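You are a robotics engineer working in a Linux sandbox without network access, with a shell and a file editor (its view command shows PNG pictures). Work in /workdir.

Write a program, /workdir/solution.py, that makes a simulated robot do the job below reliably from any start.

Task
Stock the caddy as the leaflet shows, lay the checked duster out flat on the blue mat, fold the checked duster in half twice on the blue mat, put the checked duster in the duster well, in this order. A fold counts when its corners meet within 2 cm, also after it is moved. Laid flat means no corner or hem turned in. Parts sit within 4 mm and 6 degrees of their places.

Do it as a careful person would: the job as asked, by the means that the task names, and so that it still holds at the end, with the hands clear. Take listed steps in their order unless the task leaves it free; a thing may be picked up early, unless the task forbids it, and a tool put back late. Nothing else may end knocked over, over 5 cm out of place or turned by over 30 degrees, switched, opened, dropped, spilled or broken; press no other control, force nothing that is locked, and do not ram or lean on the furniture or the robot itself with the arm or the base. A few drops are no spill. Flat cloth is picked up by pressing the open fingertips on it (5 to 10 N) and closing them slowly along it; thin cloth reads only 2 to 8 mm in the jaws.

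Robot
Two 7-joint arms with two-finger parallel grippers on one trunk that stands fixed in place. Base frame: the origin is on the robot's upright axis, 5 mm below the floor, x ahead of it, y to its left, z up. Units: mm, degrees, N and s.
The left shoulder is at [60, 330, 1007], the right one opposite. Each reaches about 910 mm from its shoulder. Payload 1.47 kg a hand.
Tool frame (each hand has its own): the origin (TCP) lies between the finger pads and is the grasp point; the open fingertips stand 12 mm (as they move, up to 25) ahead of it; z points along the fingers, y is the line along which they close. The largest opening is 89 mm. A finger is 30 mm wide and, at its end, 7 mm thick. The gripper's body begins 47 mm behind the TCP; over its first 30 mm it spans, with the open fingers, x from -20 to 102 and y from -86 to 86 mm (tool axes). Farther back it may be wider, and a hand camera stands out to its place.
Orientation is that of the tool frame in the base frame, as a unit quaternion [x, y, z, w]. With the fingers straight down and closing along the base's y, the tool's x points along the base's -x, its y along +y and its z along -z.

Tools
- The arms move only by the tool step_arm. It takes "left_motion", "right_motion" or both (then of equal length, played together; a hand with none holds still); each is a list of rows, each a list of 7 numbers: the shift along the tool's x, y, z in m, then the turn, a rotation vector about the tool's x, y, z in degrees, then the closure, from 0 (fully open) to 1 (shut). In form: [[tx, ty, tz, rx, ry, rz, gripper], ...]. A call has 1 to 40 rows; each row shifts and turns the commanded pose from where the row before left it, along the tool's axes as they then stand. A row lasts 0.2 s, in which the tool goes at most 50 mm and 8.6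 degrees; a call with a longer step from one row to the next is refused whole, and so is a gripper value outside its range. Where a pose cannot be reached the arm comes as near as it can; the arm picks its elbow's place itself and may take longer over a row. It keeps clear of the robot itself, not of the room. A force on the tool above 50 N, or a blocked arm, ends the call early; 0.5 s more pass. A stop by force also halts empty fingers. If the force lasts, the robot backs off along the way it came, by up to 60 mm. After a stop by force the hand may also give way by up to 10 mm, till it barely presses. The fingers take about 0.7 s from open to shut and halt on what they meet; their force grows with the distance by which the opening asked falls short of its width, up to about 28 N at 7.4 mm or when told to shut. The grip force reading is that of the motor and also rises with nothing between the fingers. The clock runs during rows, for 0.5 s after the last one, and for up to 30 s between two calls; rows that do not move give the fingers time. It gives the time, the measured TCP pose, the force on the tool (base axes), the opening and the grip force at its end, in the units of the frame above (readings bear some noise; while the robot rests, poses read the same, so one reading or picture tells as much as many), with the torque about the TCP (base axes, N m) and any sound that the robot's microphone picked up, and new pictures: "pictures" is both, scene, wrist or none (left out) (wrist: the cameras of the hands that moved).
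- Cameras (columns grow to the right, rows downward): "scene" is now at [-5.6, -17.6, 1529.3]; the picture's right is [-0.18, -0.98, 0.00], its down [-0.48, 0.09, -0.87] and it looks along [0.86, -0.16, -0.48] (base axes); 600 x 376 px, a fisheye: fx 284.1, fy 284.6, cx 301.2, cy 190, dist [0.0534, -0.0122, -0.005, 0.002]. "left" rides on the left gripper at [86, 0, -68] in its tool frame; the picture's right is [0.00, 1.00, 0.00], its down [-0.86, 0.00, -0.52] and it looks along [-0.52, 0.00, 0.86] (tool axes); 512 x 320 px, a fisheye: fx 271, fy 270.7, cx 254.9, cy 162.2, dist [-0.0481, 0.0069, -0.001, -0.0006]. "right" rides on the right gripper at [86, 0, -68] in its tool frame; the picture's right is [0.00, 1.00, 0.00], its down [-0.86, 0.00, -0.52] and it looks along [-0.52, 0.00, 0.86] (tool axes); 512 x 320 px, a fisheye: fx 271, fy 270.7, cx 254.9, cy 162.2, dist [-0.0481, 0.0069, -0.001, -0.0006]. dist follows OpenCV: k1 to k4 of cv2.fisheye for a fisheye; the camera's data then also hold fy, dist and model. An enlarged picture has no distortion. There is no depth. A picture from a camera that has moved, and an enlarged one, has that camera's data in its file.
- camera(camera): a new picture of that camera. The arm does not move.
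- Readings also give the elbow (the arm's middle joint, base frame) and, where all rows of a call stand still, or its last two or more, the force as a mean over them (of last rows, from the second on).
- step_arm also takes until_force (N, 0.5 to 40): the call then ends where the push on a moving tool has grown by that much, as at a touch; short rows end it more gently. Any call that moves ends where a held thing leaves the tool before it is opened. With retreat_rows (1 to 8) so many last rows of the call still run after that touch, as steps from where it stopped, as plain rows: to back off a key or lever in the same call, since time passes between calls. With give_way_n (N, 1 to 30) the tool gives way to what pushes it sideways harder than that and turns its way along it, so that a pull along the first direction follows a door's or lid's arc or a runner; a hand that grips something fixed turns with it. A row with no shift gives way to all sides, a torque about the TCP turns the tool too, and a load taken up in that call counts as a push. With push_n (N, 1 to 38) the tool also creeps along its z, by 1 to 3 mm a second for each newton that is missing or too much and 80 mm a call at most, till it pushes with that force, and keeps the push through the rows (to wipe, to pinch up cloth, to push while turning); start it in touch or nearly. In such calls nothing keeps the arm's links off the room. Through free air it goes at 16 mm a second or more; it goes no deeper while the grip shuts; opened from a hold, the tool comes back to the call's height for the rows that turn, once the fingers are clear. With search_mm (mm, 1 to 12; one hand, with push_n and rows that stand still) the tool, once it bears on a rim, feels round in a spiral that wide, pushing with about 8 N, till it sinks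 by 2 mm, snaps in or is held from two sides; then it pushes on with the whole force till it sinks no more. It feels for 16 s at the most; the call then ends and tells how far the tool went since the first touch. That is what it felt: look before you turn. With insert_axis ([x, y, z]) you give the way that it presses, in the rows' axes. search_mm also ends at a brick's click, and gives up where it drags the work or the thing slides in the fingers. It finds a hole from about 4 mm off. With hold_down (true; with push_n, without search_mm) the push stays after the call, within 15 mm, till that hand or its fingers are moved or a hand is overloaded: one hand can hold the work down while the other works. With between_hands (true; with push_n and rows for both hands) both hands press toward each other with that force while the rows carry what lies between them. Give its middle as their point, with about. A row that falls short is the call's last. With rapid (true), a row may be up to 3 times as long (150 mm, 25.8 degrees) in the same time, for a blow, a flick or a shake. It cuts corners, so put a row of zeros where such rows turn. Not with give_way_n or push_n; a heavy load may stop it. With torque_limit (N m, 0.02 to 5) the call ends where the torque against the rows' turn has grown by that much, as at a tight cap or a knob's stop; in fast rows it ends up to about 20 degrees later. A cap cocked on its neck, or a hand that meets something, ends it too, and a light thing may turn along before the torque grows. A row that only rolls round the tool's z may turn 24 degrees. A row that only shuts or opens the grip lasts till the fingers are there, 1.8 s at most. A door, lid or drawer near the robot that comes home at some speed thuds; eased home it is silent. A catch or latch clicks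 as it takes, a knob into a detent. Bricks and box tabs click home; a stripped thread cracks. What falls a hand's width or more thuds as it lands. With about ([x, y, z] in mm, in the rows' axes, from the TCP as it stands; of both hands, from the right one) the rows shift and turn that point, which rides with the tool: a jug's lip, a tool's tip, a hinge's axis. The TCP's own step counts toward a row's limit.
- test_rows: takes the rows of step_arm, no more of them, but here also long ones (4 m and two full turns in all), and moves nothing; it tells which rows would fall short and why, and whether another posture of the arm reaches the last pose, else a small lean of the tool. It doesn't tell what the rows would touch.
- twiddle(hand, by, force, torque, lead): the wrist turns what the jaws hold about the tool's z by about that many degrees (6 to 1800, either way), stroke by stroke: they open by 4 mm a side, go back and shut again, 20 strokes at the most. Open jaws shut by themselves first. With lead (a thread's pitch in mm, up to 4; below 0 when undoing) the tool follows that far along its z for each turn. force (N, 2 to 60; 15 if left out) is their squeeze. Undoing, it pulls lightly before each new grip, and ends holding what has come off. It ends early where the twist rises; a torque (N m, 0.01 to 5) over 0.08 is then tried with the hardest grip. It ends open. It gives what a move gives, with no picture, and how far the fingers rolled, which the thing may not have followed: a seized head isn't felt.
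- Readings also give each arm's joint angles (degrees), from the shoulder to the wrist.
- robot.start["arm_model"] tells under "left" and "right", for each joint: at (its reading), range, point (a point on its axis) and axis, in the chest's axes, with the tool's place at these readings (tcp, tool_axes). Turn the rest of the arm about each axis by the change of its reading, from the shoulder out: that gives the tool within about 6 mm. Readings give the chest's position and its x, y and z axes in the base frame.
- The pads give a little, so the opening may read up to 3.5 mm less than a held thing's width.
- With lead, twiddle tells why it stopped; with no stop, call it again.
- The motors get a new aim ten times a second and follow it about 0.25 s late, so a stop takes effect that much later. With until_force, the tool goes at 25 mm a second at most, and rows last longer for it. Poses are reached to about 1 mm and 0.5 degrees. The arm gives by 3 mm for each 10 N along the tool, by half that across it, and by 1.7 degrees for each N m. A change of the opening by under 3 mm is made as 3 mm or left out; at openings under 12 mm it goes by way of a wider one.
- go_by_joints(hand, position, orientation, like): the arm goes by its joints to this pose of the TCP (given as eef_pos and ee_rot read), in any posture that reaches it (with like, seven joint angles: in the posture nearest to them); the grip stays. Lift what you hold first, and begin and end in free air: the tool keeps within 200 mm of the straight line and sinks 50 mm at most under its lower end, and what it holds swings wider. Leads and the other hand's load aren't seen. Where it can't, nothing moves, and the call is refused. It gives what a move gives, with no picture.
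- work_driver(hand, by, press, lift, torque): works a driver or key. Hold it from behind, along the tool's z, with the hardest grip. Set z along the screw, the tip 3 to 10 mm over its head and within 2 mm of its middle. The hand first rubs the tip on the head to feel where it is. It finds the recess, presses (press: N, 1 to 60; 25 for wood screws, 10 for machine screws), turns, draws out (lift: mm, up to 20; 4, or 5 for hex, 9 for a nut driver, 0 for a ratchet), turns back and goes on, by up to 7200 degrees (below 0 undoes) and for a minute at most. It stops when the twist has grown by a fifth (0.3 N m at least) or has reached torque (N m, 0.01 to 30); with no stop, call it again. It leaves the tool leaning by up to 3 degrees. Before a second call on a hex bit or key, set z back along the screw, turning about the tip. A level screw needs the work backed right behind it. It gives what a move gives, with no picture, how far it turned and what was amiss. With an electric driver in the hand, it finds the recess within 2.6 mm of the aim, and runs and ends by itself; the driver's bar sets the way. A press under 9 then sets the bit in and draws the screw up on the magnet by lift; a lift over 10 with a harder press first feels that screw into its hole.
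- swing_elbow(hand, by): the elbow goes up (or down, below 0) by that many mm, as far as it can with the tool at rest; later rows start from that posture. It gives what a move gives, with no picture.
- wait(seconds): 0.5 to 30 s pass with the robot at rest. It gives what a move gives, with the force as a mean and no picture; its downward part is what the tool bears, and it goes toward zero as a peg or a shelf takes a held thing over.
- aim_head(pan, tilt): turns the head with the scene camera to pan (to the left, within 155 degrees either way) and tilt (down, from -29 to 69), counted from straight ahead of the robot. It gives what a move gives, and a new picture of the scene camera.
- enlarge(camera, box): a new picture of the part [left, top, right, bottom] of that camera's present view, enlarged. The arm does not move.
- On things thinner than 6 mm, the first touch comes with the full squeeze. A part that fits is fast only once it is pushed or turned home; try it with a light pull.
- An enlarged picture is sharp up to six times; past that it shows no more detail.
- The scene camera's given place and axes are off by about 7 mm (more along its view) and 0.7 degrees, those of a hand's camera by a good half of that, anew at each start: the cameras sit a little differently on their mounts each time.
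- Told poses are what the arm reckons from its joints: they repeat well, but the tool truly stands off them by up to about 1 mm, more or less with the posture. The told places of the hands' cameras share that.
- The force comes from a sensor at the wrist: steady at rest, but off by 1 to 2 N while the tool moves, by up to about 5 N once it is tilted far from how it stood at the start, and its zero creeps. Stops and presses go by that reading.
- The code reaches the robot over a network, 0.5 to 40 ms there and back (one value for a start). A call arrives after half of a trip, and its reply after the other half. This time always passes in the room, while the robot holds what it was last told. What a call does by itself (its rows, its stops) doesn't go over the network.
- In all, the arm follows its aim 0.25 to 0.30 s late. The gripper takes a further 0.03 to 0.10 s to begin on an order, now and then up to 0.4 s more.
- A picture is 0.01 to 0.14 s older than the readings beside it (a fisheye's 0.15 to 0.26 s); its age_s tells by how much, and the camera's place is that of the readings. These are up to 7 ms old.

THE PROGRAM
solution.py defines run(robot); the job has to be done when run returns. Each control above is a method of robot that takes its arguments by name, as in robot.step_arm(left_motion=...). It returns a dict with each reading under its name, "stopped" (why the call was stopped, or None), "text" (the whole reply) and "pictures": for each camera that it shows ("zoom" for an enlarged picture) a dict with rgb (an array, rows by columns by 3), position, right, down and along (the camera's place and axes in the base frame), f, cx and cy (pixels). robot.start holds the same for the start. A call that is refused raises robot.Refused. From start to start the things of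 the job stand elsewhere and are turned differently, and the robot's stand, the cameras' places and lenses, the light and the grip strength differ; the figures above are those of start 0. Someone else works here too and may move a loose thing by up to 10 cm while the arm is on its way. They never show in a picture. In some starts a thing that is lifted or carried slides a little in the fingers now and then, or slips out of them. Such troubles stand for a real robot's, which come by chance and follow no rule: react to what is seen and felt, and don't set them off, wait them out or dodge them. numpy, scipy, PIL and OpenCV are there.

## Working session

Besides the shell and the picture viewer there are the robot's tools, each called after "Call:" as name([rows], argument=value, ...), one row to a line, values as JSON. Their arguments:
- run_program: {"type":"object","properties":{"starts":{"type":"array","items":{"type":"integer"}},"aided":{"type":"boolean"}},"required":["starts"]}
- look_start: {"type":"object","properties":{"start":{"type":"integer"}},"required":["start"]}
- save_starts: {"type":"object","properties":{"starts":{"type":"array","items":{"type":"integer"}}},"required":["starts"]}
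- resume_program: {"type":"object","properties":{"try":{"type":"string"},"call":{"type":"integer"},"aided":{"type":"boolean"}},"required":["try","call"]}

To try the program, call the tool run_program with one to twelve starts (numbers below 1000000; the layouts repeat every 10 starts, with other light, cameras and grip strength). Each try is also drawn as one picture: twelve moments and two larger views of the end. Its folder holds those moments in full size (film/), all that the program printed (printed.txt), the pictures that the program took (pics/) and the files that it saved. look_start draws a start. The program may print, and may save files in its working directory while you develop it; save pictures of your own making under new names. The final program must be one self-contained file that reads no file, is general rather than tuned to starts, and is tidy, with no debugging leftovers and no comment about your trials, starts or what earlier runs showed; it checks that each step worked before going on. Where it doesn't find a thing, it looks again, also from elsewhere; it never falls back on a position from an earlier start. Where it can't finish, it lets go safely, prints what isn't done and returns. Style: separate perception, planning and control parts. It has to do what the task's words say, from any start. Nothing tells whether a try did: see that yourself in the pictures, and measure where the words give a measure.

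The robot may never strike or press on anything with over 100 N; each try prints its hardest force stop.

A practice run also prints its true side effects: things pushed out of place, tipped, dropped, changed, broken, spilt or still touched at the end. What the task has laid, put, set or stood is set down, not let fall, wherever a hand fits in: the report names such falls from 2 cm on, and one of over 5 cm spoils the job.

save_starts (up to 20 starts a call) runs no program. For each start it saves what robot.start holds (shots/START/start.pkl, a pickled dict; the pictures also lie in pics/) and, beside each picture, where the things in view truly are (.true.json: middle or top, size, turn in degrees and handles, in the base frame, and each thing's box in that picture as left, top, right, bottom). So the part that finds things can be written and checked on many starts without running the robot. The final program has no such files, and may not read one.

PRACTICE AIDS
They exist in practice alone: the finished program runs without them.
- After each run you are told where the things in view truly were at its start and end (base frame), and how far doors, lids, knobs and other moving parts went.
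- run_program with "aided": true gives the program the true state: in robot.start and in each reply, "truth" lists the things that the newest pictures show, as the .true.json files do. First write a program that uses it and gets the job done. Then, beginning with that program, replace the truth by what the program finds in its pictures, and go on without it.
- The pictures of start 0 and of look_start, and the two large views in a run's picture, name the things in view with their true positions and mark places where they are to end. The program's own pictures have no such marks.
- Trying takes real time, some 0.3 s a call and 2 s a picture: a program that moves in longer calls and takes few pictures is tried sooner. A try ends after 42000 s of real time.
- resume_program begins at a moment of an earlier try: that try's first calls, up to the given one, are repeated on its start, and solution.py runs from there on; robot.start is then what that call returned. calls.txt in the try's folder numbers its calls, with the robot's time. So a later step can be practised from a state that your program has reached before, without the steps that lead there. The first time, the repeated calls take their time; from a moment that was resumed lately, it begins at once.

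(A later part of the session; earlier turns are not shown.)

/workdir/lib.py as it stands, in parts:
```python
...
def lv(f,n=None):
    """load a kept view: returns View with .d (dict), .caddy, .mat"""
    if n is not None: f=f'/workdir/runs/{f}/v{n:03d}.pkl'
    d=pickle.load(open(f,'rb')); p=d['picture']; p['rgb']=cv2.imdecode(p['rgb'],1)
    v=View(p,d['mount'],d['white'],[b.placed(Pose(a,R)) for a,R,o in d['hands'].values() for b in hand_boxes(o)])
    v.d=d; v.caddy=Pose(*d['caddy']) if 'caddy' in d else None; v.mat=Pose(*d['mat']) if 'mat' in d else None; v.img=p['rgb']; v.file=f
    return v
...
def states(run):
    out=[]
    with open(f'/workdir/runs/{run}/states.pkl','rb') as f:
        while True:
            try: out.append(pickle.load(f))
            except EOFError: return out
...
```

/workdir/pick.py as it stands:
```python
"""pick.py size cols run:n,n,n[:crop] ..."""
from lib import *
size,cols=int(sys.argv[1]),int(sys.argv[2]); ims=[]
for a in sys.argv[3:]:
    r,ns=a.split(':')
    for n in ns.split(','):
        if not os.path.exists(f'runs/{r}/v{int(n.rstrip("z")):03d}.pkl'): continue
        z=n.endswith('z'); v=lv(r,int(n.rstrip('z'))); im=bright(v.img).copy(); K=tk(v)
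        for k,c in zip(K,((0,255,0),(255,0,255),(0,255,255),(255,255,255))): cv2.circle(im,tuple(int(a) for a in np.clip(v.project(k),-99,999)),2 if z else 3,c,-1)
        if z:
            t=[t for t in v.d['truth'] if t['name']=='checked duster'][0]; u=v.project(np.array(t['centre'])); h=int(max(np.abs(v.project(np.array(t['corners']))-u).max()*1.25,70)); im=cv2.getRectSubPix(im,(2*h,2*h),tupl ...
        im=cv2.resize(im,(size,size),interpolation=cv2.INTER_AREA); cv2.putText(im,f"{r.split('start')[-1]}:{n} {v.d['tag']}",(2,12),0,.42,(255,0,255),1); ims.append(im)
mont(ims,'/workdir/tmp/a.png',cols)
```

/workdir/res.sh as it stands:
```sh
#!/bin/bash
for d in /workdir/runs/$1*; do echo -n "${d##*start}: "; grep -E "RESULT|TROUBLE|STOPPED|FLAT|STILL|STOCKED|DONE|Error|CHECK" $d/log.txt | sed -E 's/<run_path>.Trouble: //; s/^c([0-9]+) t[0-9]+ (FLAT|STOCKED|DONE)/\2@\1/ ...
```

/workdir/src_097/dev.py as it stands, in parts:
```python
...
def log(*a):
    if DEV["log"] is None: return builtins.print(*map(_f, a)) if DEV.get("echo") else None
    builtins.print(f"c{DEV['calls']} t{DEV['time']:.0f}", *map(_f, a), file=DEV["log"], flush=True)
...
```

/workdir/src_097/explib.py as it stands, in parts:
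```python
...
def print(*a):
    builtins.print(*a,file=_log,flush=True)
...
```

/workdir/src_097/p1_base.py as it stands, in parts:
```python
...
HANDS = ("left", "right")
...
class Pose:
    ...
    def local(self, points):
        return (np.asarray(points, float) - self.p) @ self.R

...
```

```bash
cd /workdir && ./res.sh 097 | cut -c1-260; grep -n -B12 -A6 "TROUBLE!" runs/097_start93/log.txt | head -50 | cut -c1-220; cat tmp/ct.py | head -20
```

```text
101: STOCKED@126 FLAT@391 F1=11 T=10 F2=12 R=12 P=14 WELL=6 DONE@562 c564 STILL [] 
106: STOCKED@127 FLAT@346 F1=16 T=15 F2=18 R=18 P=19 WELL=13 DONE@518 c520 STILL [] 
90: STOCKED@145 FLAT@399 F1=12 T=12 F2=9 R=8 P=10 WELL=14 DONE@569 c571 STILL [] 
91: c100 ! the board rubber is not between the fingers STOCKED@137 FLAT@279 F1=12 T=11 F2=11 R=10 P=10 WELL=11 DONE@449 c452 STILL [] FLAT@694 F1=15 T=15 F2=17 R=15 P=13 WELL=21 DONE@864 
92: STOCKED@129 c227 ! the duster has been moved FLAT@291 F1=26 T=26 F2=29 R=29 P=27 WELL=25 DONE@462 c464 STILL [] FLAT@689 F1=13 T=14 F2=19 R=20 P=20 WELL=22 DONE@860 
93: STOCKED@127 c241 ! the duster has been moved FLAT@305 F1=10 T=11 c368 !! the duster's corners could not be taken c562 STOP (right hand): the held thing left the tool; th c562 ! a move was stopped in row 8 (right hand): the hel c572 ! the duster was not fou
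94: STOCKED@128 c230 STOP (right hand): the held thing left the tool; th c230 ! a move was stopped in row 19 (right hand): the he c507 ! the duster has been moved c655 !! the duster does not lie flat FLAT@719 F1=21 T=21 c793 ! the duster has been moved F2=30 R
95: STOCKED@121 FLAT@362 F1=9 T=9 F2=12 R=12 P=16 WELL=14 DONE@533 c536 STILL [] 
96: STOCKED@124 FLAT@356 F1=7 T=7 F2=12 R=11 P=10 WELL=8 DONE@526 c529 STILL [] 
97: STOCKED@132 c223 ! the duster has been moved FLAT@273 F1=14 T=15 F2=12 R=12 P=14 WELL=16 DONE@444 c447 STILL [] FLAT@714 F1=13 T=13 F2=16 R=15 P=17 WELL=10 DONE@884 
98: c137 STOP (left hand): the held thing left the tool; the c137 ! a move was stopped in row 10 (left hand): the hel STOCKED@174 FLAT@288 F1=14 T=13 F2=15 R=14 P=16 WELL=11 DONE@459 c461 STILL [] FLAT@644 F1=17 T=18 F2=17 R=18 P=16 WELL=18 DONE@814 
99: STOCKED@146 FLAT@318 F1=5 T=4 F2=10 R=9 P=8 WELL=12 DONE@488 c491 STILL [] 
116-c346 t690    shut [87] [[-204,-108,23],[65,-105,16],[64,169,1],[-221,172,23]] open 0.95 top 24 [[-224.7  142.3    2.8] [-224.   -80.3    4.9]] [1.70 1.70] [[ 0.4 -0.1 -0.8] [-0.4  0.9  3.8]]
117-c347 t692 J pulled [[6 19 35 134 105 32 -24] [-34 13 4 138 47 74 -28]]
118-c348 t692 follow 1.00
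119-c348 t692 follow 0.98
120-c349 t699    down None  [[-32.6 151.8  16.6] [-21.8 -71.4  13.1]] [1.70 1.70] [[ 0.6 -1.5 -0.7] [-0.4  1.2  0.2]]
121-c349 t699 J down [[12 51 17 89 78 33 144] [-15 58 -3 73 55 81 136]]
122-c350 t699    down 89 [[-44,-99,32],[-25,-100,11],[-28,172,1],[-44,179,36]] open 0.45 top 36
123-c355 t710 LOOK 90 share 0.48 [122 285 140 303] rag 10 | [[-31,-99,23],[-26,-99,14],[-28,172,1],[-24,182,1]] open 0.46 top 34
124-c355 t710 RESULT F1 10.00 
125-c364 t728 slid [[right 0.00 [-0.5 -1.7  4.3]]]
126-c368 t735 LOOK 93 share 0.51 [326 137 273 140] rag 19 | [[104,140,22],[106,145,13],[-165,162,1],[-175,166,1]] open 0.46 top 34
127-c368 t735 RESULT TURNED 11.00 
128:c368 t735 TROUBLE! <run_path>.Trouble: the duster's corners could not be taken
129-c371 t737 LOOK 94 share 0.51 [328 138 270 140] rag 21 | [[104,140,22],[106,145,13],[-165,162,1],[-175,166,1]] open 0.46 top 34
130-c371 t737    pair [[[121. 134.] 0.59] [[-171.  166.] 0.81]] 4.93 0.32
131-c371 t737    pair [[[-171.  166.] 0.81] [[121. 134.] 0.59]] 4.93 0.19
132-c371 t737    pair [[[-171.  166.] 0.81] [[-187.   27.] 0.70]] 4.23 0.03
133-c371 t737    pair [[[-187.   27.] 0.70] [[138.  15.] 0.75]] 3.37 0.12
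134-c371 t737    pair [[[121. 134.] 0.59] [[-187.   27.] 0.70]] 1.05 0.13
--
222-c554 t1109 gather 128 [[left [-128.5  230.5] [ 88.  -1. -12.] 28 2.00]] [[-2.1 -0.4  7.9]]
223-c559 t1117 gather 129 [[right [112.1 170.5] [-6. 28. -3.] 37 2.80]] [[-0.6  1.   7.1]]
224-c561 t1125 width 276.99 [-0.6  0.5 -0.4] [2.00 3.10]
225-c562 t1128    STOPPED: stopped in row 8 (right hand): the held thing left the tool; the commanded pose is now the measured one [[-0.1 -0.3 -0.6] [-0.7 -0.8 -0.1]]
226-c562 t1128 TROUBLE <run_path>.Trouble: a move was stopped in row 8 (right hand): the held thing left the tool; the commanded pose is now the measured one
227-c569 t1145    restore right [  6.  19. -44.  76.  13.  90. -37.] [-28.  15.  -0.  76.  -0.  89. -28.] None
228-c570 t1145 LOOK 130 share 0.00 [0 0 0 0] rag 0 | [[-365,195,-738],[-277,206,-739],[-143,270,-736],[-131,241,-739]] open 0.27 top -694
229-c572 t1147 TROUBLE <run_path>.Trouble: the duster was not found
230-c575 t1150 LOOK 132 share 0.00 [0 0 0 0] rag 0 | [[-365,195,-738],[-277,206,-739],[-143,270,-736],[-131,241,-739]] open 0.27 top -694
231-c577 t1152 TROUBLE <run_path>.Trouble: the duster was not found
232-c580 t1154 LOOK 134 share 0.00 [0 0 0 0] rag 0 | [[-365,195,-738],[-277,206,-739],[-143,270,-736],[-131,241,-739]] open 0.27 top -694
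233-c582 t1157 TROUBLE <run_path>.Trouble: the duster was not found
234:c583 t1158 TROUBLE! <run_path>.Trouble: the duster does not lie flat
235-c586 t1160 LOOK 136 share 0.00 [0 0 0 0] rag 0 | [[-365,195,-738],[-277,206,-739],[-143,270,-736],[-131,241,-739]] open 0.27 top -694
236-c588 t1162 TROUBLE <run_path>.Trouble: the duster was not found
237-c591 t1165 LOOK 138 share 0.00 [0 0 0 0] rag 0 | [[-365,195,-738],[-277,206,-739],[-143,270,-736],[-131,241,-739]] open 0.27 top -694
238-c593 t1167 TROUBLE <run_path>.Trouble: the duster was not found
239-c596 t1170 LOOK 140 share 0.00 [0 0 0 0] rag 0 | [[-365,195,-738],[-277,206,-739],[-143,270,-736],[-131,241,-739]] open 0.27 top -694
240-c598 t1172 TROUBLE <run_path>.Trouble: the duster was not found
--
247-c616 t1190 LOOK 148 share 0.00 [0 0 0 0] rag 0 | [[-365,195,-738],[-277,206,-739],[-143,270,-736],[-131,241,-739]] open 0.27 top -694
248-c618 t1192 TROUBLE <run_path>.Trouble: the duster was not found
249-c621 t1194 LOOK 150 share 0.00 [0 0 0 0] rag 0 | [[-365,195,-738],[-277,206,-739],[-143,270,-736],[-131,241,-739]] open 0.27 top -694
250-c623 t1197 TROUBLE <run_path>.Trouble: the duster was not found
251-c626 t1199 LOOK 152 share 0.00 [0 0 0 0] rag 0 | [[-365,195,-738],[-277,206,-739],[-143,270,-736],[-131,241,-739]] open 0.27 top -694
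252-c628 t1202 TROUBLE <run_path>.Trouble: the duster was not found
253-c631 t1204 LOOK 154 share 0.00 [0 0 0 0] rag 0 | [[-365,195,-738],[-277,206,-739],[-143,270,-736],[-131,241,-739]] open 0.27 top -694
254-c633 t1206 TROUBLE <run_path>.Trouble: the duster was not found
255-c636 t1209 LOOK 156 share 0.00 [0 0 0 0] rag 0 | [[-365,195,-738],[-277,206,-739],[-143,270,-736],[-131,241,-739]] open 0.27 top -694
256-c638 t1211 TROUBLE <run_path>.Trouble: the duster was not found
import sys; sys.path.insert(0,'/workdir')
from lib import *
def recs(d):
    out=[]
    if not os.path.exists(d+'/rec.pkl'): return out
    with open(d+'/rec.pkl','rb') as f:
        while True:
            try: out.append(pickle.load(f))
            except EOFError: return out
if __name__=='__main__':
  T={'pat':[],'both':[]}
  for d in sorted(glob.glob(f'/workdir/runs/{sys.argv[1]}*')):
    R=recs(d)
    for i,r in enumerate(R):
        if r['tag']!='before': continue
        p=[x for x in R[:i] if x['tag']=='PEEK'][-1]; q=[x for x in R[i:] if x['tag']=='PEEK']
        if not q: continue
        q=q[0]; j=norm(p['seen']-r['at']).argmin(); k=norm(p['K']-r['at']).argmin()
        if norm(q['K'][k]-p['K'][k])>35 or q['call']-p['call']>100: continue
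        def short(K): 
```

```bash
cd /workdir && python3 pick.py 320 4 097_start93:70z,71z,72z,73z,74z,75z,76z,77z,90z,91,92,93z; sed -n 95,115p runs/097_start93/log.txt | cut -c1-200; sed -n 205,226p runs/097_start93/log.txt | cut -c1-200
```

```text
c253 t504 peek 69 [[[-133.  -95.] 5] [[147. -80.] 14] [[138. 183.] 13] [[-132.  182.] 14]]
c259 t518 smooth 69 [[right [137.9 -80.4] [35. 18.  9.] 0 50.10]] [[-1.9  1.4  4.9]]
c273 t548 smooth 70 [[left [134.3 179.6] [-42.  32. -24.] 0 49.60]] [[-0.7 -0.9  5.2]]
c287 t580 smooth 71 [[right [-128.   178.8] [47. -3.  2.] 0 50.10]] [[-0.4 -1.2  4.9]]
c297 t597 LOOK 73 share 1.03 [298 291 278 294] rag 6 | [[-113,-106,1],[166,-93,16],[154,180,1],[-131,176,11]] open 0.94 top 16
c305 t608 peek 77 [[[-117. -108.] 5] [[161. -88.] 13] [[150. 180.] 8] [[-127.  173.] 8]]
c305 t608 misfit 2.62 9.33
c305 t608 FLAT
c315 t627 slid [[left 0.00 [0.6 0.4 3. ]] [right 0.00 [0.3 0.1 2.2]]]
c319 t634 LOOK 80 share 0.98 [280 291 267 293] rag 4 | [[-209,-105,-10],[65,-105,16],[64,169,1],[-225,173,9]] open 0.95 top 16
c329 t654 J low [[14 40 27 116 120 26 -74] [-32 15 4 76 -1 89 -28]]
c329 t654    under None  [[-220.1  114.4  -11.7] [-160.6 -358.5  330.6]] [84.80 88.50] [[-0.6  0.1  0.2] [-0.1 -0.3 -0.2]]
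c330 t657    scooped None  [[-223.8  113.5   28.5] [-160.5 -358.6  330.6]] [84.80 88.50] [[ 0.5 -0.1 -0.8] [-0.2 -0.3 -0.1]]
c333 t662    shut [85] [[-209,-106,-10],[65,-105,16],[64,169,1],[-221,172,23]] open 0.94 top 23 [[-224.6  142.4    2.8] [-160.6 -358.6  330.6]] [1.70 88.50] [[ 0.4 -0.1 -0.3] [-0.1 -0.4 -0.1]]
c335 t669 J low [[9 37 27 119 98 31 -61] [-34 30 14 130 61 57 -64]]
c335 t669    under None  [[-224.7  142.4    2.9] [-218.6  -52.   -11.2]] [1.70 84.30] [[ 0.7  0.  -0.3] [-4.   0.1  2.3]]
c336 t671    scooped None  [[-224.6  142.4    2.8] [-223.7  -53.4   28.4]] [1.70 84.30] [[ 0.6  0.1 -0.3] [-0.2 -0.1  0.1]]
c339 t676    shut [86] [[-208,-102,13],[65,-105,16],[64,169,1],[-221,172,23]] open 0.95 top 23 [[-224.6  142.4    2.8] [-223.6  -81.3    3.3]] [1.70 8.10] [[ 0.8  0.1 -0.3] [-0.3  0.1  0.3]]
c342 t683 J low [[9 37 27 119 98 31 -61] [-33 30 13 130 61 58 -65]]
c342 t683    under None  [[-224.6  142.4    2.9] [-219.2  -53.7  -11.6]] [1.70 84.80] [[ 0.4  0.1 -0.7] [-1.6 -0.8 -0.5]]
c343 t685    scooped None  [[-224.6  142.4    2.8] [-224.1  -52.4   28.4]] [1.70 84.80] [[ 0.3  0.2 -0.8] [ 0.   0.  -0.4]]
c526 t1051 LOOK 123 share 1.01 [297 278 296 293] rag 16 | [[-164,238,5],[-168,-34,29],[104,-40,19],[104,215,10]] open 0.93 top 29
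c526 t1051    pair [[[105. 224.] 0.44] [[117. -45.] 0.76]] 4.10 0.00
c526 t1051    pair [[[105. 224.] 0.44] [[-157.  240.] 0.81]] 3.97 0.36
c526 t1051    pair [[[-177.  -17.] 0.32] [[117. -45.] 0.76]] 3.80 0.09
c526 t1051    pair [[[-157.  240.] 0.81] [[-177.  -17.] 0.32]] 3.69 0.06
c526 t1051    pair [[[-157.  240.] 0.81] [[-128.  -51.] 0.24]] 3.57 0.08
c533 t1065 gather 124 [[left [ 79.9 203.3] [-34.  20. -14.] 37 2.80]] [[-0.2  1.4  7.5]]
c538 t1073 gather 125 [[right [ 86.6 -23.4] [56.  9. 13.] 28 2.00]] [[ 0.8 -1.6  6.7]]
c540 t1079 width 228.49 [-0.8  0.9 -0.1] [2.80 2.00]
c542 t1085    down 126 [[-146,238,5],[-157,-33,29],[90,-32,27],[105,184,18]] open 0.9 top 29
c547 t1094 LOOK 127 share 1.00 [292 283 293 294] rag 15 | [[-146,238,5],[-157,-33,29],[113,-53,8],[118,201,8]] open 0.93 top 29
c547 t1094    pair [[[129. 202.] 0.48] [[-138.  239.] 0.82]] 4.25 0.39
c547 t1094    pair [[[-138.  239.] 0.82] [[129. 202.] 0.48]] 4.25 0.35
c547 t1094    pair [[[-138.  239.] 0.82] [[-166.  -16.] 0.33]] 3.74 0.06
c547 t1094    pair [[[129. 202.] 0.48] [[121. -56.] 0.64]] 3.72 0.03
c547 t1094    pair [[[-138.  239.] 0.82] [[-119.  -52.] 0.26]] 3.58 0.08
c547 t1094    pair [[[-166.  -16.] 0.33] [[121. -56.] 0.64]] 3.54 0.08
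c554 t1109 gather 128 [[left [-128.5  230.5] [ 88.  -1. -12.] 28 2.00]] [[-2.1 -0.4  7.9]]
c559 t1117 gather 129 [[right [112.1 170.5] [-6. 28. -3.] 37 2.80]] [[-0.6  1.   7.1]]
c561 t1125 width 276.99 [-0.6  0.5 -0.4] [2.00 3.10]
c562 t1128    STOPPED: stopped in row 8 (right hand): the held thing left the tool; the commanded pose is now the measured one [[-0.1 -0.3 -0.6] [-0.7 -0.8 -0.1]]
c562 t1128 TROUBLE <run_path>.Trouble: a move was stopped in row 8 (right hand): the held thing left the tool; the commanded pose is now the measured one
```

View /workdir/tmp/a.png

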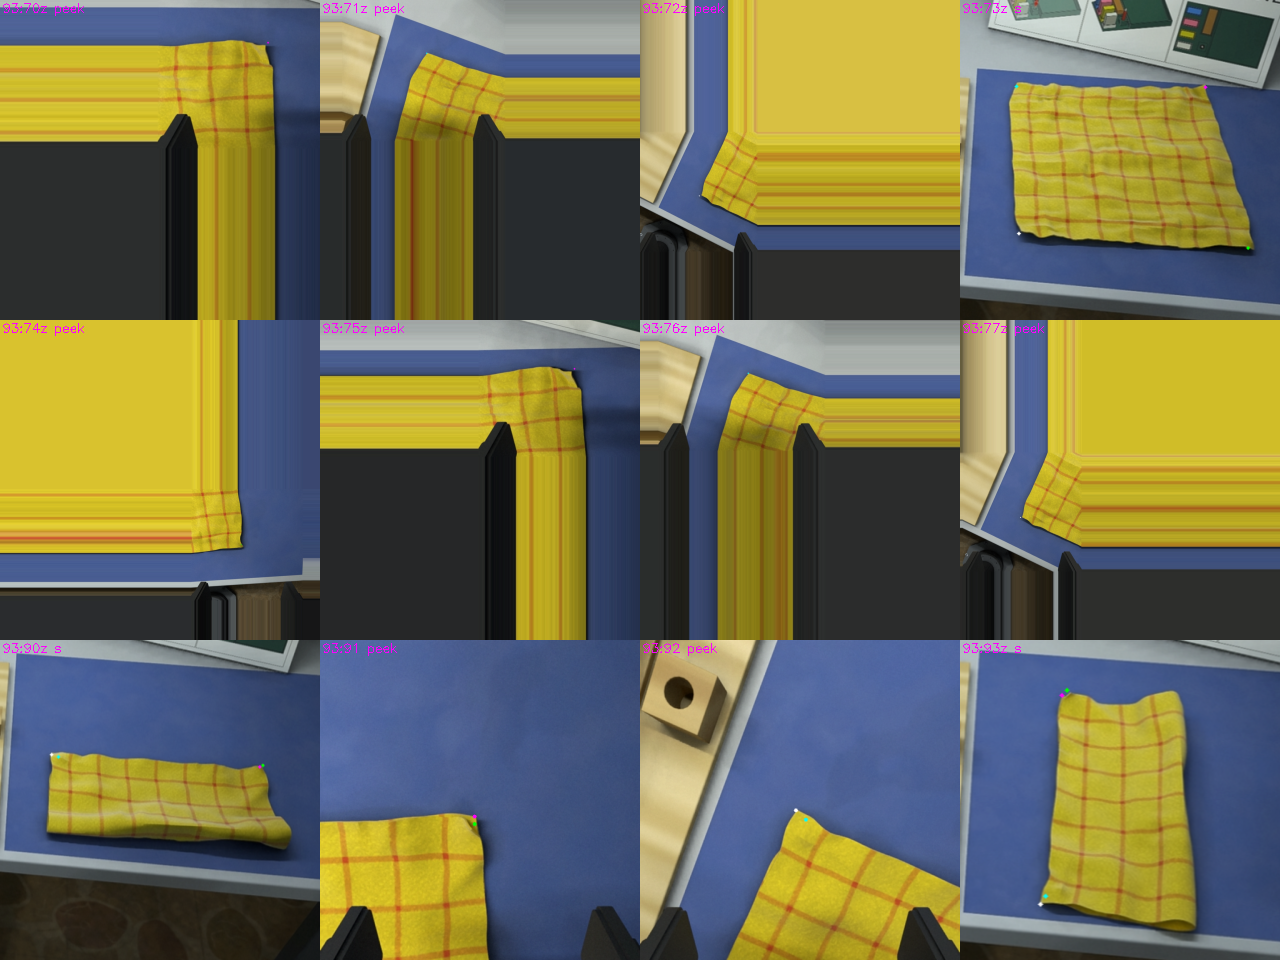

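```bash
cd /workdir && cat > tmp/st2.py <<'E'
import sys; sys.path.insert(0,'/workdir')
from lib import *
run,a,b=sys.argv[1],int(sys.argv[2]),int(sys.argv[3])
M=lv(sorted(glob.glob(f'runs/{run}/v*.pkl'))[-1]).mat
for s in states(run):
    if a<=s['call']<=b: print(s['call'],*[(M.local(np.array(s[h+'_eef_pos'])).round().tolist(),s[h+'_opening'],s[h+'_grip_force']) for h in HANDS])
E
python3 tmp/st2.py 097_start93 559 570; python3 tmp/st2.py 097_start94 228 238; grep -h "held thing left" runs/09[0-9]*/log.txt runs/0[45]*/log.txt | grep STOPPED | cut -c1-90; grep -l "held thing left" runs/09[0-9]*/log.txt runs/0[345]*/log.txt; cat src/p8_control.py
```

```text
559 ([-130.0, 223.0, 38.0], 2.0, 22.1) ([112.0, 171.0, 36.0], 2.8, 2.5)
560 ([-91.0, 196.0, 336.0], 2.0, 22.0) ([-86.0, -43.0, 334.0], 2.8, 2.5)
561 ([-91.0, 195.0, 336.0], 2.0, 22.0) ([-86.0, -84.0, 334.0], 3.1, 2.9)
562 ([-258.0, 204.0, 299.0], 2.0, 21.7) ([-258.0, -90.0, 301.0], 0.0, 17.1)
563 ([-120.0, 200.0, 35.0], 2.0, 21.5) ([-258.0, -90.0, 301.0], 0.0, 17.9)
564 ([-120.0, 201.0, 36.0], 16.0, 0.0) ([-258.0, -90.0, 301.0], 0.0, 18.0)
565 ([-119.0, 203.0, 68.0], 16.0, 0.1) ([-258.0, -90.0, 301.0], 0.0, 17.8)
566 ([-118.0, 203.0, 218.0], 16.0, 0.2) ([-258.0, -90.0, 301.0], 0.0, 18.3)
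567 ([-118.0, 203.0, 217.0], 30.0, 0.1) ([-258.0, -90.0, 301.0], 30.0, 0.1)
568 ([-75.0, 631.0, 337.0], 30.0, 0.1) ([-161.0, -357.0, 356.0], 30.0, 0.0)
569 ([-75.0, 631.0, 337.0], 30.0, 0.0) ([-161.0, -357.0, 356.0], 30.0, 0.0)
228 ([-131.0, 174.0, 37.0], 2.2, 18.2) ([-151.0, -76.0, 26.0], 1.5, 17.0)
229 ([-131.0, 174.0, 37.0], 2.2, 18.7) ([-152.0, -76.0, 35.0], 1.5, 16.7)
230 ([-82.0, 187.0, 336.0], 2.2, 18.5) ([-80.0, -29.0, 335.0], 0.0, 7.9)
231 ([-81.0, 187.0, 36.0], 2.2, 17.9) ([-80.0, -29.0, 335.0], 0.0, 8.5)
232 ([-82.0, 187.0, 36.0], 16.3, 0.0) ([-80.0, -29.0, 335.0], 0.0, 7.3)
233 ([-84.0, 189.0, 68.0], 16.3, 0.1) ([-80.0, -29.0, 335.0], 0.0, 7.5)
234 ([-83.0, 189.0, 217.0], 16.3, 0.1) ([-80.0, -29.0, 335.0], 0.0, 7.4)
235 ([-84.0, 189.0, 218.0], 30.3, 0.0) ([-80.0, -29.0, 335.0], 30.0, 0.1)
236 ([-103.0, 570.0, 332.0], 30.3, 0.1) ([-167.0, -420.0, 352.0], 30.0, 0.1)
238 ([-103.0, 570.0, 332.0], 30.3, 0.0) ([-127.0, 108.0, 186.0], 36.6, 0.2)
c538 t1069    STOPPED: stopped in row 15 (right hand): the held thing left the tool; the c
c219 t465    STOPPED: stopped in row 2 (right hand): the held thing left the tool; the com
c432 t905    STOPPED: stopped in row 15 (left hand): the held thing left the tool; the com
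c115 t230    STOPPED: stopped in row 4 (left hand): the held thing left the tool; the comm
c76 t178    STOPPED: stopped in row 5 (right hand): the held thing left the tool; the comm
c212 t415    STOPPED: stopped in row 17 (left hand): the held thing left the tool; the com
c261 t521    STOPPED: stopped in row 13 (left hand): the held thing left the tool; the com
c279 t598    STOPPED: stopped in row 2 (left hand): the held thing left the tool; the comm
c531 t1094    STOPPED: stopped in row 24 (left hand): the held thing left the tool; the co
c562 t1128    STOPPED: stopped in row 8 (right hand): the held thing left the tool; the co
c230 t469    STOPPED: stopped in row 19 (right hand): the held thing left the tool; the co
c137 t352    STOPPED: stopped in row 10 (left hand): the held thing left the tool; the com
c200 t412    STOPPED: stopped in row 12 (right hand): the held thing left the tool; the co
c219 t459    STOPPED: stopped in row 27 (right hand): the held thing left the tool; the co
c297 t628    STOPPED: stopped in row 14 (left hand): the held thing left the tool; the com
c401 t844    STOPPED: stopped in row 2 (right hand): the held thing left the tool; the com
c579 t1162    STOPPED: stopped in row 4 (left hand): the held thing left the tool; the com
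c221 t456    STOPPED: stopped in row 17 (left hand): the held thing left the tool; the com
c183 t383    STOPPED: stopped in row 2 (left hand): the held thing left the tool; the comm
c319 t720    STOPPED: stopped in row 2 (left hand): the held thing left the tool; the comm
c111 t648    STOPPED: stopped in row 13 (right hand): the held thing left the tool; the co
c526 t1101    STOPPED: stopped in row 26 (left hand): the held thing left the tool; the co
c856 t1746    STOPPED: stopped in row 16 (right hand): the held thing left the tool; the c
c941 t1875    STOPPED: stopped in row 2 (right hand): the held thing left the tool; the co
c315 t643    STOPPED: stopped in row 23 (right hand): the held thing left the tool; the co
c397 t814    STOPPED: stopped in row 17 (left hand): the held thing left the tool; the com
c483 t1004    STOPPED: stopped in row 20 (right hand): the held thing left the tool; the c
c961 t1957    STOPPED: stopped in row 2 (right hand): the held thing left the tool; the co
c359 t731    STOPPED: stopped in row 15 (left hand): the held thing left the tool; the com
c433 t897    STOPPED: stopped in row 27 (left hand): the held thing left the tool; the com
c1037 t2180    STOPPED: stopped in row 13 (right hand): the held thing left the tool; the 
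c1045 t2193    STOPPED: stopped in row 17 (right hand): the held thing left the tool; the 
c1075 t2251    STOPPED: stopped in row 15 (right hand): the held thing left the tool; the 
c1091 t2280    STOPPED: stopped in row 15 (right hand): the held thing left the tool; the 
c1143 t2378    STOPPED: stopped in row 12 (right hand): the held thing left the tool; the 
c1159 t2406    STOPPED: stopped in row 15 (right hand): the held thing left the tool; the 
c1167 t2421    STOPPED: stopped in row 17 (right hand): the held thing left the tool; the 
runs/090_start72/log.txt
runs/090_start73/log.txt
runs/090_start77/log.txt
runs/090_start78/log.txt
runs/094_start83/log.txt
runs/094_start87/log.txt
runs/094_start88/log.txt
runs/097_start93/log.txt
runs/097_start94/log.txt
runs/097_start98/log.txt
runs/031_start4/log.txt
runs/031_start7/log.txt
runs/035_start21/log.txt
runs/035_start27/log.txt
runs/037_start39/log.txt
runs/038_start43/log.txt
runs/039_start29/log.txt
runs/040_start52/log.txt
runs/040_start53/log.txt
runs/040_start55/log.txt
runs/040_start56/log.txt
runs/051_start54/log.txt
runs/054_start60/log.txt
runs/054_start62/log.txt
runs/054_start65/log.txt
runs/054_start66/log.txt
runs/054_start67/log.txt
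runs/054_start69/log.txt


# ======================================================================================
# Control: arms and cameras
# ======================================================================================

ROW_TIME, ROWS_PER_CALL, ROW_TURN = 0.2, 40, 8.0


def closure_for(opening):
    return float(np.clip(1 - opening / MAX_OPENING, 0, 1))


def as_path(poses):
    return poses if isinstance(poses, list) else [poses]


class Arms:
    """Moves the hands through tool poses given in the base frame."""

    def __init__(self, robot):
        self.robot, self.state = robot, dict(robot.start)
        self.closure = {hand: 1.0 if self.state[f"{hand}_grip_force"] > 5 else closure_for(self.opening(hand))
                        for hand in HANDS}
        self.aims = {}

    def pose(self, hand):
        return Pose(self.state[f"{hand}_eef_pos"], Rotation.from_quat(self.state[f"{hand}_ee_rot"]).as_matrix())

    def opening(self, hand):
        return float(self.state[f"{hand}_opening"])

    def force(self, hand):
        return vec(*self.state[f"{hand}_ft_force"])

    def holds(self, hand):
        return self.closure[hand] == 1 and self.opening(hand) > 0.6

    def shape(self, hand):
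        return [box.placed(self.pose(hand)) for box in hand_boxes(self.opening(hand))]

    def coordinates(self, hand):
        """Where the next rows begin: under a load that bends the arm, this is its last aim and not its reading."""
        roll = self.state[f"{hand}_joint angles"][6] * (1 if hand == "left" else -1)
        return tool_coordinates(hand, self.aims.pop(hand, self.pose(hand)), roll)

    def play(self, rows, **options):
        """Runs rows for one hand or both; gives the reason if they were stopped."""
        for first in range(0, max(map(len, rows.values())), ROWS_PER_CALL):
            motions = {f"{hand}_motion": np.array(r[first:first + ROWS_PER_CALL], float).tolist()
                       for hand, r in rows.items()}
            self.state.update(self.robot.step_arm(**motions, **options))
            if self.state["stopped"]:
                if "as much as was asked" not in self.state["stopped"]: log("   STOPPED:", self.state["stopped"][:150], [self.force(h) for h in rows])  # DEV
                return self.state["stopped"]
        return None

    def rows_along(self, paths, speed):
        """Rows that lead the hands through their waypoints in step with each other."""
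        knots = {hand: np.array([self.coordinates(hand), *(tool_coordinates(hand, pose) for pose in path)])
                 for hand, path in paths.items()}
        for knot in knots.values():
            for last, this in zip(knot, knot[1:]):
                this[3] -= 360 * np.trunc((this[3] - last[3]) / 305)
        legs = np.array([np.diff(k, axis=0) for k in knots.values()])
        lengths = np.maximum(norm(legs[..., :3]) / (speed * ROW_TIME),
                             (np.abs(legs[..., 3]) + norm(legs[..., 4:])) / ROW_TURN).max(0)
        times = np.r_[0, np.cumsum(lengths + 1e-6)]
        ticks = np.linspace(0, times[-1], int(np.ceil(times[-1])) + 1)
        rows = {}
        for hand, knot in knots.items():
            poses = [tool_pose(c[:3], c[3], c[4:]) for c in np.array([np.interp(ticks, times, k) for k in knot.T]).T]
            steps = [a.inverse() * b for a, b in zip(poses, poses[1:])]
            rows[hand] = [[*s.p / 1000, *Rotation.from_matrix(s.R).as_rotvec(degrees=True), self.closure[hand]]
                          for s in steps]
        return rows

    def still(self, hand, count):
        return [[0] * 6 + [self.closure[hand]]] * count

    def move(self, paths, speed=230, settle=2, loaded=False):
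        """Moves through free air; each hand is given a pose or a list of them, and leans where it must."""
        paths = {hand: [within_reach(hand, pose) for pose in as_path(path)] for hand, path in paths.items()}
        rows = self.rows_along(paths, speed)
        stopped = self.play({hand: r + self.still(hand, settle) for hand, r in rows.items()})
        if stopped:
            raise Trouble(f"a move was {stopped}")
        for hand, path in paths.items():
            miss, twist = norm(self.pose(hand).p - path[-1].p), angle_between(self.pose(hand).R, path[-1].R)
            if miss > 3 + 9 * loaded or twist > 1.5 + loaded: log("   off", hand, tool_coordinates(hand, path[-1]), miss, twist, spare_reach(hand, path[-1]), self.state[f"{hand}_joint angles"], [l for l in self.state["text"].split("\n") if not l.startswith(("left_", "right_", "time", "chest", "head")) and "allow a turn" not in l][:2])  # DEV
            if miss > 25 or twist > 8:
                raise Trouble(f"the {hand} hand fell short of its aim")
            if loaded:
                self.aims[hand] = path[-1]

    def travel(self, paths, settle=2):
        """Moves hands that are not tied to each other, in an order that keeps the arms apart."""
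        paths = {hand: as_path(path) for hand, path in paths.items()}
        for group in moving_order({hand: self.pose(hand) for hand in HANDS}, paths):
            self.move({hand: paths[hand] for hand in group}, settle=settle)

    def park(self, poses):
        """Moves to these poses, high over the table, and there restores a posture that has drifted."""
        for attempt in range(2):
            try:
                self.travel(poses)
            except Trouble:
                if attempt:
                    raise
            for hand, pose in poses.items():
                joints = self.state[f"{hand}_joint angles"]
                if joints[1] < 0 or abs(joints[2]) > 30 or joints[5] < 0:
                    self.swing(hand, pose, PARKED_JOINTS)
            if all(norm(self.pose(hand).p - pose.p) < 25 for hand, pose in poses.items()):
                return

    def swing(self, hand, pose, like):
        """Goes to a pose by way of the joints, into the posture that is nearest to like; tells whether it got there."""
        before = self.state[f"{hand}_joint angles"]  # DEV
        self.aims.pop(hand, None)
        with contextlib.suppress(self.robot.Refused):
            self.state.update(self.robot.go_by_joints(hand=hand, position=pose.p.tolist(), like=like,
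                                                      orientation=Rotation.from_matrix(pose.R).as_quat().tolist()))
        log("   restore", hand, np.round(before), np.round(self.state[f"{hand}_joint angles"]), self.state["stopped"])  # DEV
        return norm(self.pose(hand).p - pose.p) < 25

    def touch(self, hand, path, force, speed=25):
        """Moves slowly toward a pose, or through a list of them, until the hand meets this force; tells whether it did."""
        return bool(self.play(self.rows_along({hand: as_path(path)}, speed), until_force=force))

    def grip(self, openings, rows=1):
        """Sets the openings of the hands, spread over so many rows."""
        ramps = {hand: np.linspace(self.closure[hand], closure_for(width), rows + 1)[1:]
                 for hand, width in openings.items()}
        self.closure.update({hand: ramp[-1] for hand, ramp in ramps.items()})
        return self.play({hand: [[0] * 6 + [c] for c in ramp] for hand, ramp in ramps.items()})

    def move_and_grip(self, paths, opening, speed):
        """Follows short paths while the fingers go evenly to this opening."""
        rows = {hand: np.array(r) for hand, r in self.rows_along(paths, speed).items()}
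        for hand, r in rows.items():
            r[:, 6] = np.linspace(self.closure[hand], closure_for(opening), len(r) + 1)[1:]
            self.closure[hand] = closure_for(opening)
        return self.play({hand: [*r, *self.still(hand, 3)] for hand, r in rows.items()})

    def lift(self, hands, height, speed):
        """Raises the hands from where they are, whatever they hold."""
        if hands:
            paths = {hand: [within_reach(hand, self.pose(hand).shifted(height * UP))] for hand in hands}
            self.play(self.rows_along(paths, speed))

    def play_pressing(self, rows, force):
        """Runs rows while the hands keep pressing down with this force."""
        return self.play(rows, push_n=force, insert_axis=unit(-sum(self.pose(hand).R[2] for hand in rows)).tolist())

    def press(self, hand, force):
        """Lets a hand sink the last few mm until it presses with this force; gives its height there."""
        self.play_pressing({hand: self.still(hand, 9)}, force)
        return self.pose(hand).p[2]

    def wipe(self, paths, force):
        """Follows level paths with the fingertips pressed down."""
        rows = {hand: self.still(hand, 3) + r + self.still(hand, 2) for hand, r in self.rows_along(paths, 45).items()}
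        if self.play_pressing(rows, force):
            raise Trouble("a sliding hand was stopped")

    def press_and_grip(self, shifts, force, opening):
        """Presses the fingertips down and brings them slowly to this opening, while each hand moves by its shift."""
        count, rows = 1 + int(max(abs(self.opening(hand) - opening) for hand in shifts) / 3.5), {}
        for hand, shift in shifts.items():
            step = self.pose(hand).R.T @ shift / count / 1000
            ramp = np.linspace(self.closure[hand], closure_for(opening), count + 1)[1:]
            rows[hand] = self.still(hand, 4) + [[*step, 0, 0, 0, closure] for closure in ramp]
            self.closure[hand] = ramp[-1]
            rows[hand] += self.still(hand, 2)
        return self.play_pressing(rows, force)


class Cameras:
    """Takes enlarged pictures and keeps what is known of each camera's mounting error and colour cast."""

    def __init__(self, robot, arms):
        self.robot, self.arms = robot, arms
        self.mounts = {name: np.zeros(6) for name in ("scene", *HANDS)}
        self.whites, self.lenses, self.places = {}, {}, {}
        for hand in HANDS:
            picture = robot.start["pictures"].get(hand) or robot.camera(camera=hand)["pictures"][hand]
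            self.lenses[hand], self.places[hand] = picture, arms.pose(hand).inverse() * told_pose(picture)

    def aim_head(self, pan, tilt):
        self.lenses["scene"] = self.robot.aim_head(pan=pan, tilt=tilt)["pictures"]["scene"]
        self.places["scene"] = told_pose(self.lenses["scene"])

    def look(self, name, target, radius):
        """An enlarged view of what lies within radius of target."""
        lens = self.lenses[name]
        local = (self.arms.pose(name) * self.places[name] if name in HANDS else self.places[name]).local(target)
        size = vec(*lens["rgb"].shape[1::-1])
        half = np.clip(lens["f"] * np.arctan2(radius, norm(local)), size[0] / 12, size[1] / 2)
        middle = np.clip(fisheye_pixel(lens, local), half, size - half)
        box = [int(round(v)) for v in (*(middle - half), *(middle + half))]
        picture = self.robot.enlarge(camera=name, box=box)["pictures"]["zoom"]
        view = View(picture, self.mounts[name], screens=[box for hand in HANDS for box in self.arms.shape(hand)])
        view.balance(self.whites.setdefault(name, white_point(view)))
        keep_view(name, picture, view, self)  # DEV
        return view
```

```bash
cd /workdir && cat > tmp/gf.py <<'E'
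import sys,re; sys.path.insert(0,'/workdir')
from lib import *
from collections import Counter,defaultdict
C=defaultdict(list)
for d in sorted(glob.glob('runs/09[047]*')):
    run=os.path.basename(d); S={s['call']:s for s in states(run)}
    for l in open(d+'/log.txt'):
        m=re.match(r'c(\d+) t\d+ gather \d+ \[\[(\w+) .*\] (\d+) ([\d.]+)\]\]',l)
        if m: s=S[int(m[1])]; C[int(m[3])].append((s[m[2]+'_opening'],s[m[2]+'_grip_force']))
        m=re.match(r'c(\d+) t\d+ +shut',l)
        if m and run[:3]=='097': s=S[int(m[1])]; C['scoop']+= [(s[h+'_opening'],s[h+'_grip_force']) for h in HANDS if s[h+'_opening']<10]
        m=re.match(r'c(\d+) t\d+ +STOPPED.*row (\d+) \((\w+) hand.*held thing',l)
        if m:
            c=int(m[1]); p=max(k for k in S if k<c); h=m[3]; print(run,c,'row',m[2],h,S[p][h+'_opening'],S[p][h+'_grip_force'],'->',[(S[c][x+'_opening'],S[c][x+'_grip_force']) for x in HANDS])
for k,v in C.items(): v=np.array(v); print(k,len(v),'weak',(v[:,1]<10).sum(),v[v[:,1]<10][:8].tolist())
E
python3 tmp/gf.py
```

```text
090_start72 538 row 15 right 1.6 13.8 -> [(2.0, 28.2), (0.0, 5.0)]
090_start73 219 row 2 right 0.0 22.8 -> [(2.9, 5.7), (0.0, 23.0)]
090_start73 432 row 15 left 40.4 0.1 -> [(4.0, 1.7), (70.0, 0.0)]
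090_start77 115 row 4 left 16.0 26.2 -> [(7.5, 0.2), (88.8, 0.1)]
090_start78 76 row 5 right 58.0 16.3 -> [(64.8, 0.0), (51.6, 0.1)]
094_start83 212 row 17 left 1.9 4.4 -> [(0.4, 0.0), (1.2, 27.3)]
094_start87 261 row 13 left 1.7 19.3 -> [(0.0, 10.2), (2.0, 28.2)]
094_start88 279 row 2 left 0.0 18.1 -> [(0.0, 17.7), (27.5, 0.1)]
094_start88 531 row 24 left 1.6 12.5 -> [(0.0, 5.4), (2.9, 7.5)]Traceback (most recent call last):
  File "/workdir/tmp/gf.py", line 11, in <module>
    if m and run[:3]=='097': s=S[int(m[1])]; C['scoop']+= [(s[h+'_opening'],s[h+'_grip_force']) for h in HANDS if s[h+'_opening']<10]
                               ~^^^^^^^^^^^
KeyError: 420
```

```bash
cd /workdir && sed -i "s/s=S\[int(m\[1\])\]; C\['scoop'\]/s=S[max(k for k in S if k<=int(m[1]))]; C['scoop']/" tmp/gf.py && python3 tmp/gf.py | tail -22
```

```text
090_start72 538 row 15 right 1.6 13.8 -> [(2.0, 28.2), (0.0, 5.0)]
090_start73 219 row 2 right 0.0 22.8 -> [(2.9, 5.7), (0.0, 23.0)]
090_start73 432 row 15 left 40.4 0.1 -> [(4.0, 1.7), (70.0, 0.0)]
090_start77 115 row 4 left 16.0 26.2 -> [(7.5, 0.2), (88.8, 0.1)]
090_start78 76 row 5 right 58.0 16.3 -> [(64.8, 0.0), (51.6, 0.1)]
094_start83 212 row 17 left 1.9 4.4 -> [(0.4, 0.0), (1.2, 27.3)]
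094_start87 261 row 13 left 1.7 19.3 -> [(0.0, 10.2), (2.0, 28.2)]
094_start88 279 row 2 left 0.0 18.1 -> [(0.0, 17.7), (27.5, 0.1)]
094_start88 531 row 24 left 1.6 12.5 -> [(0.0, 5.4), (2.9, 7.5)]
097_start93 562 row 8 right 3.1 2.9 -> [(2.0, 21.7), (0.0, 17.1)]
097_start94 230 row 19 right 1.5 16.7 -> [(2.2, 18.5), (0.0, 7.9)]
097_start98 137 row 10 left 36.4 23.4 -> [(27.2, 0.0), (64.4, 0.0)]
37 252 weak 47 [[2.8, 4.1], [3.1, 4.3], [2.8, 5.3], [4.9, 3.8], [3.5, 3.2], [2.9, 5.7], [2.9, 5.7], [2.2, 2.5]]
28 210 weak 39 [[2.0, 9.7], [0.0, 4.3], [0.0, 5.5], [0.0, 6.4], [0.0, 4.5], [0.0, 6.0], [2.0, 2.8], [2.3, 5.5]]
32 83 weak 21 [[2.8, 5.1], [2.3, 5.9], [2.3, 3.6], [1.9, 4.3], [2.7, 4.7], [1.9, 5.4], [1.9, 9.0], [1.9, 9.2]]
40 14 weak 3 [[3.2, 4.9], [3.2, 6.1], [7.2, 8.4]]
41 13 weak 2 [[2.7, 8.9], [2.4, 3.8]]
46 3 weak 1 [[0.0, 8.3]]
53 1 weak 0 []
44 1 weak 1 [[2.8, 4.1]]
scoop 130 weak 9 [[3.5, 4.3], [3.1, 6.7], [8.1, 9.9], [5.9, 5.4], [1.9, 9.0], [3.6, 4.4], [5.6, 5.6], [6.0, 5.1]]
```

```bash
cd /workdir && cat > tmp/gf2.py <<'E'
import sys,re; sys.path.insert(0,'/workdir')
from lib import *
n=0
for d in sorted(glob.glob('runs/097*')):
    run=os.path.basename(d); S={s['call']:s for s in states(run)}
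    for l in open(d+'/log.txt'):
        m=re.match(r'c(\d+) t\d+ +(shut|gather)',l)
        if not m: continue
        c=max(k for k in S if k<=int(m[1]))
        for h in HANDS:
            if 0.5<S[c][h+'_opening']<10 and S[c][h+'_grip_force']<10 and S[max(k for k in S if k<c-2)][h+'_opening']>10:
                n+=m[2]=='gather'
                if m[2]=='shut' or n<10: print(run,m[2],c,h,[(S[k][h+'_opening'],S[k][h+'_grip_force']) for k in range(c-1,c+5) if k in S])
E
python3 tmp/gf2.py
```

```text
097_start101 gather 137 right [(3.6, 6.6), (2.9, 4.1), (2.9, 4.2), (2.9, 4.3), (2.9, 3.8)]
097_start101 gather 164 left [(4.0, 5.9), (2.9, 3.3), (2.9, 3.4), (2.9, 3.3), (2.9, 3.2)]
097_start101 gather 193 left [(2.5, 4.6), (2.1, 4.7), (2.1, 4.0), (2.1, 4.8), (2.1, 4.4)]
097_start101 gather 272 left [(2.5, 5.5), (2.5, 5.1), (2.5, 5.0), (2.5, 5.7), (2.5, 5.4)]
097_start106 gather 213 right [(3.2, 4.0), (3.2, 3.6), (3.2, 3.2), (3.2, 3.2), (3.2, 3.5)]
097_start106 gather 245 right [(0.6, 0.2), (0.6, 0.1), (0.6, 0.0), (27.5, 0.1), (27.5, 0.0)]
097_start90 gather 157 right [(3.6, 8.9), (2.8, 7.1), (2.8, 7.2), (2.8, 7.3), (2.8, 7.3)]
097_start90 gather 234 right [(2.4, 5.4), (2.4, 4.8), (2.4, 4.8), (2.4, 4.4), (2.4, 4.5)]
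097_start90 gather 250 left [(2.4, 11.0), (2.0, 9.6), (2.0, 10.0), (2.0, 9.6), (2.0, 10.1)]
097_start91 shut 782 right [(36.0, 0.1), (3.5, 4.3), (3.1, 3.1), (3.1, 3.4)]
097_start92 shut 379 right [(35.6, 0.0), (3.1, 6.7), (3.1, 6.4), (3.1, 6.7)]
097_start93 shut 338 right [(36.1, 0.0), (8.1, 9.9), (35.6, 0.0), (84.8, 0.0), (84.8, 0.1)]
097_start94 shut 909 left [(36.3, 0.1), (5.9, 5.4), (5.2, 3.0), (5.2, 3.2)]
097_start94 shut 1120 right [(35.9, 0.0), (1.9, 9.0), (1.9, 7.7), (1.9, 8.7)]
097_start95 shut 450 right [(36.1, 0.0), (3.6, 4.4), (3.1, 3.5), (3.1, 3.3)]
097_start95 shut 524 left [(36.1, 0.1), (5.6, 5.6), (5.3, 4.2), (5.3, 4.6)]
097_start98 shut 450 left [(35.6, 0.0), (6.0, 5.1), (5.2, 2.7), (5.2, 3.2)]
097_start98 shut 677 right [(36.4, 0.0), (2.0, 4.6), (2.0, 4.6), (2.0, 4.2)]
```

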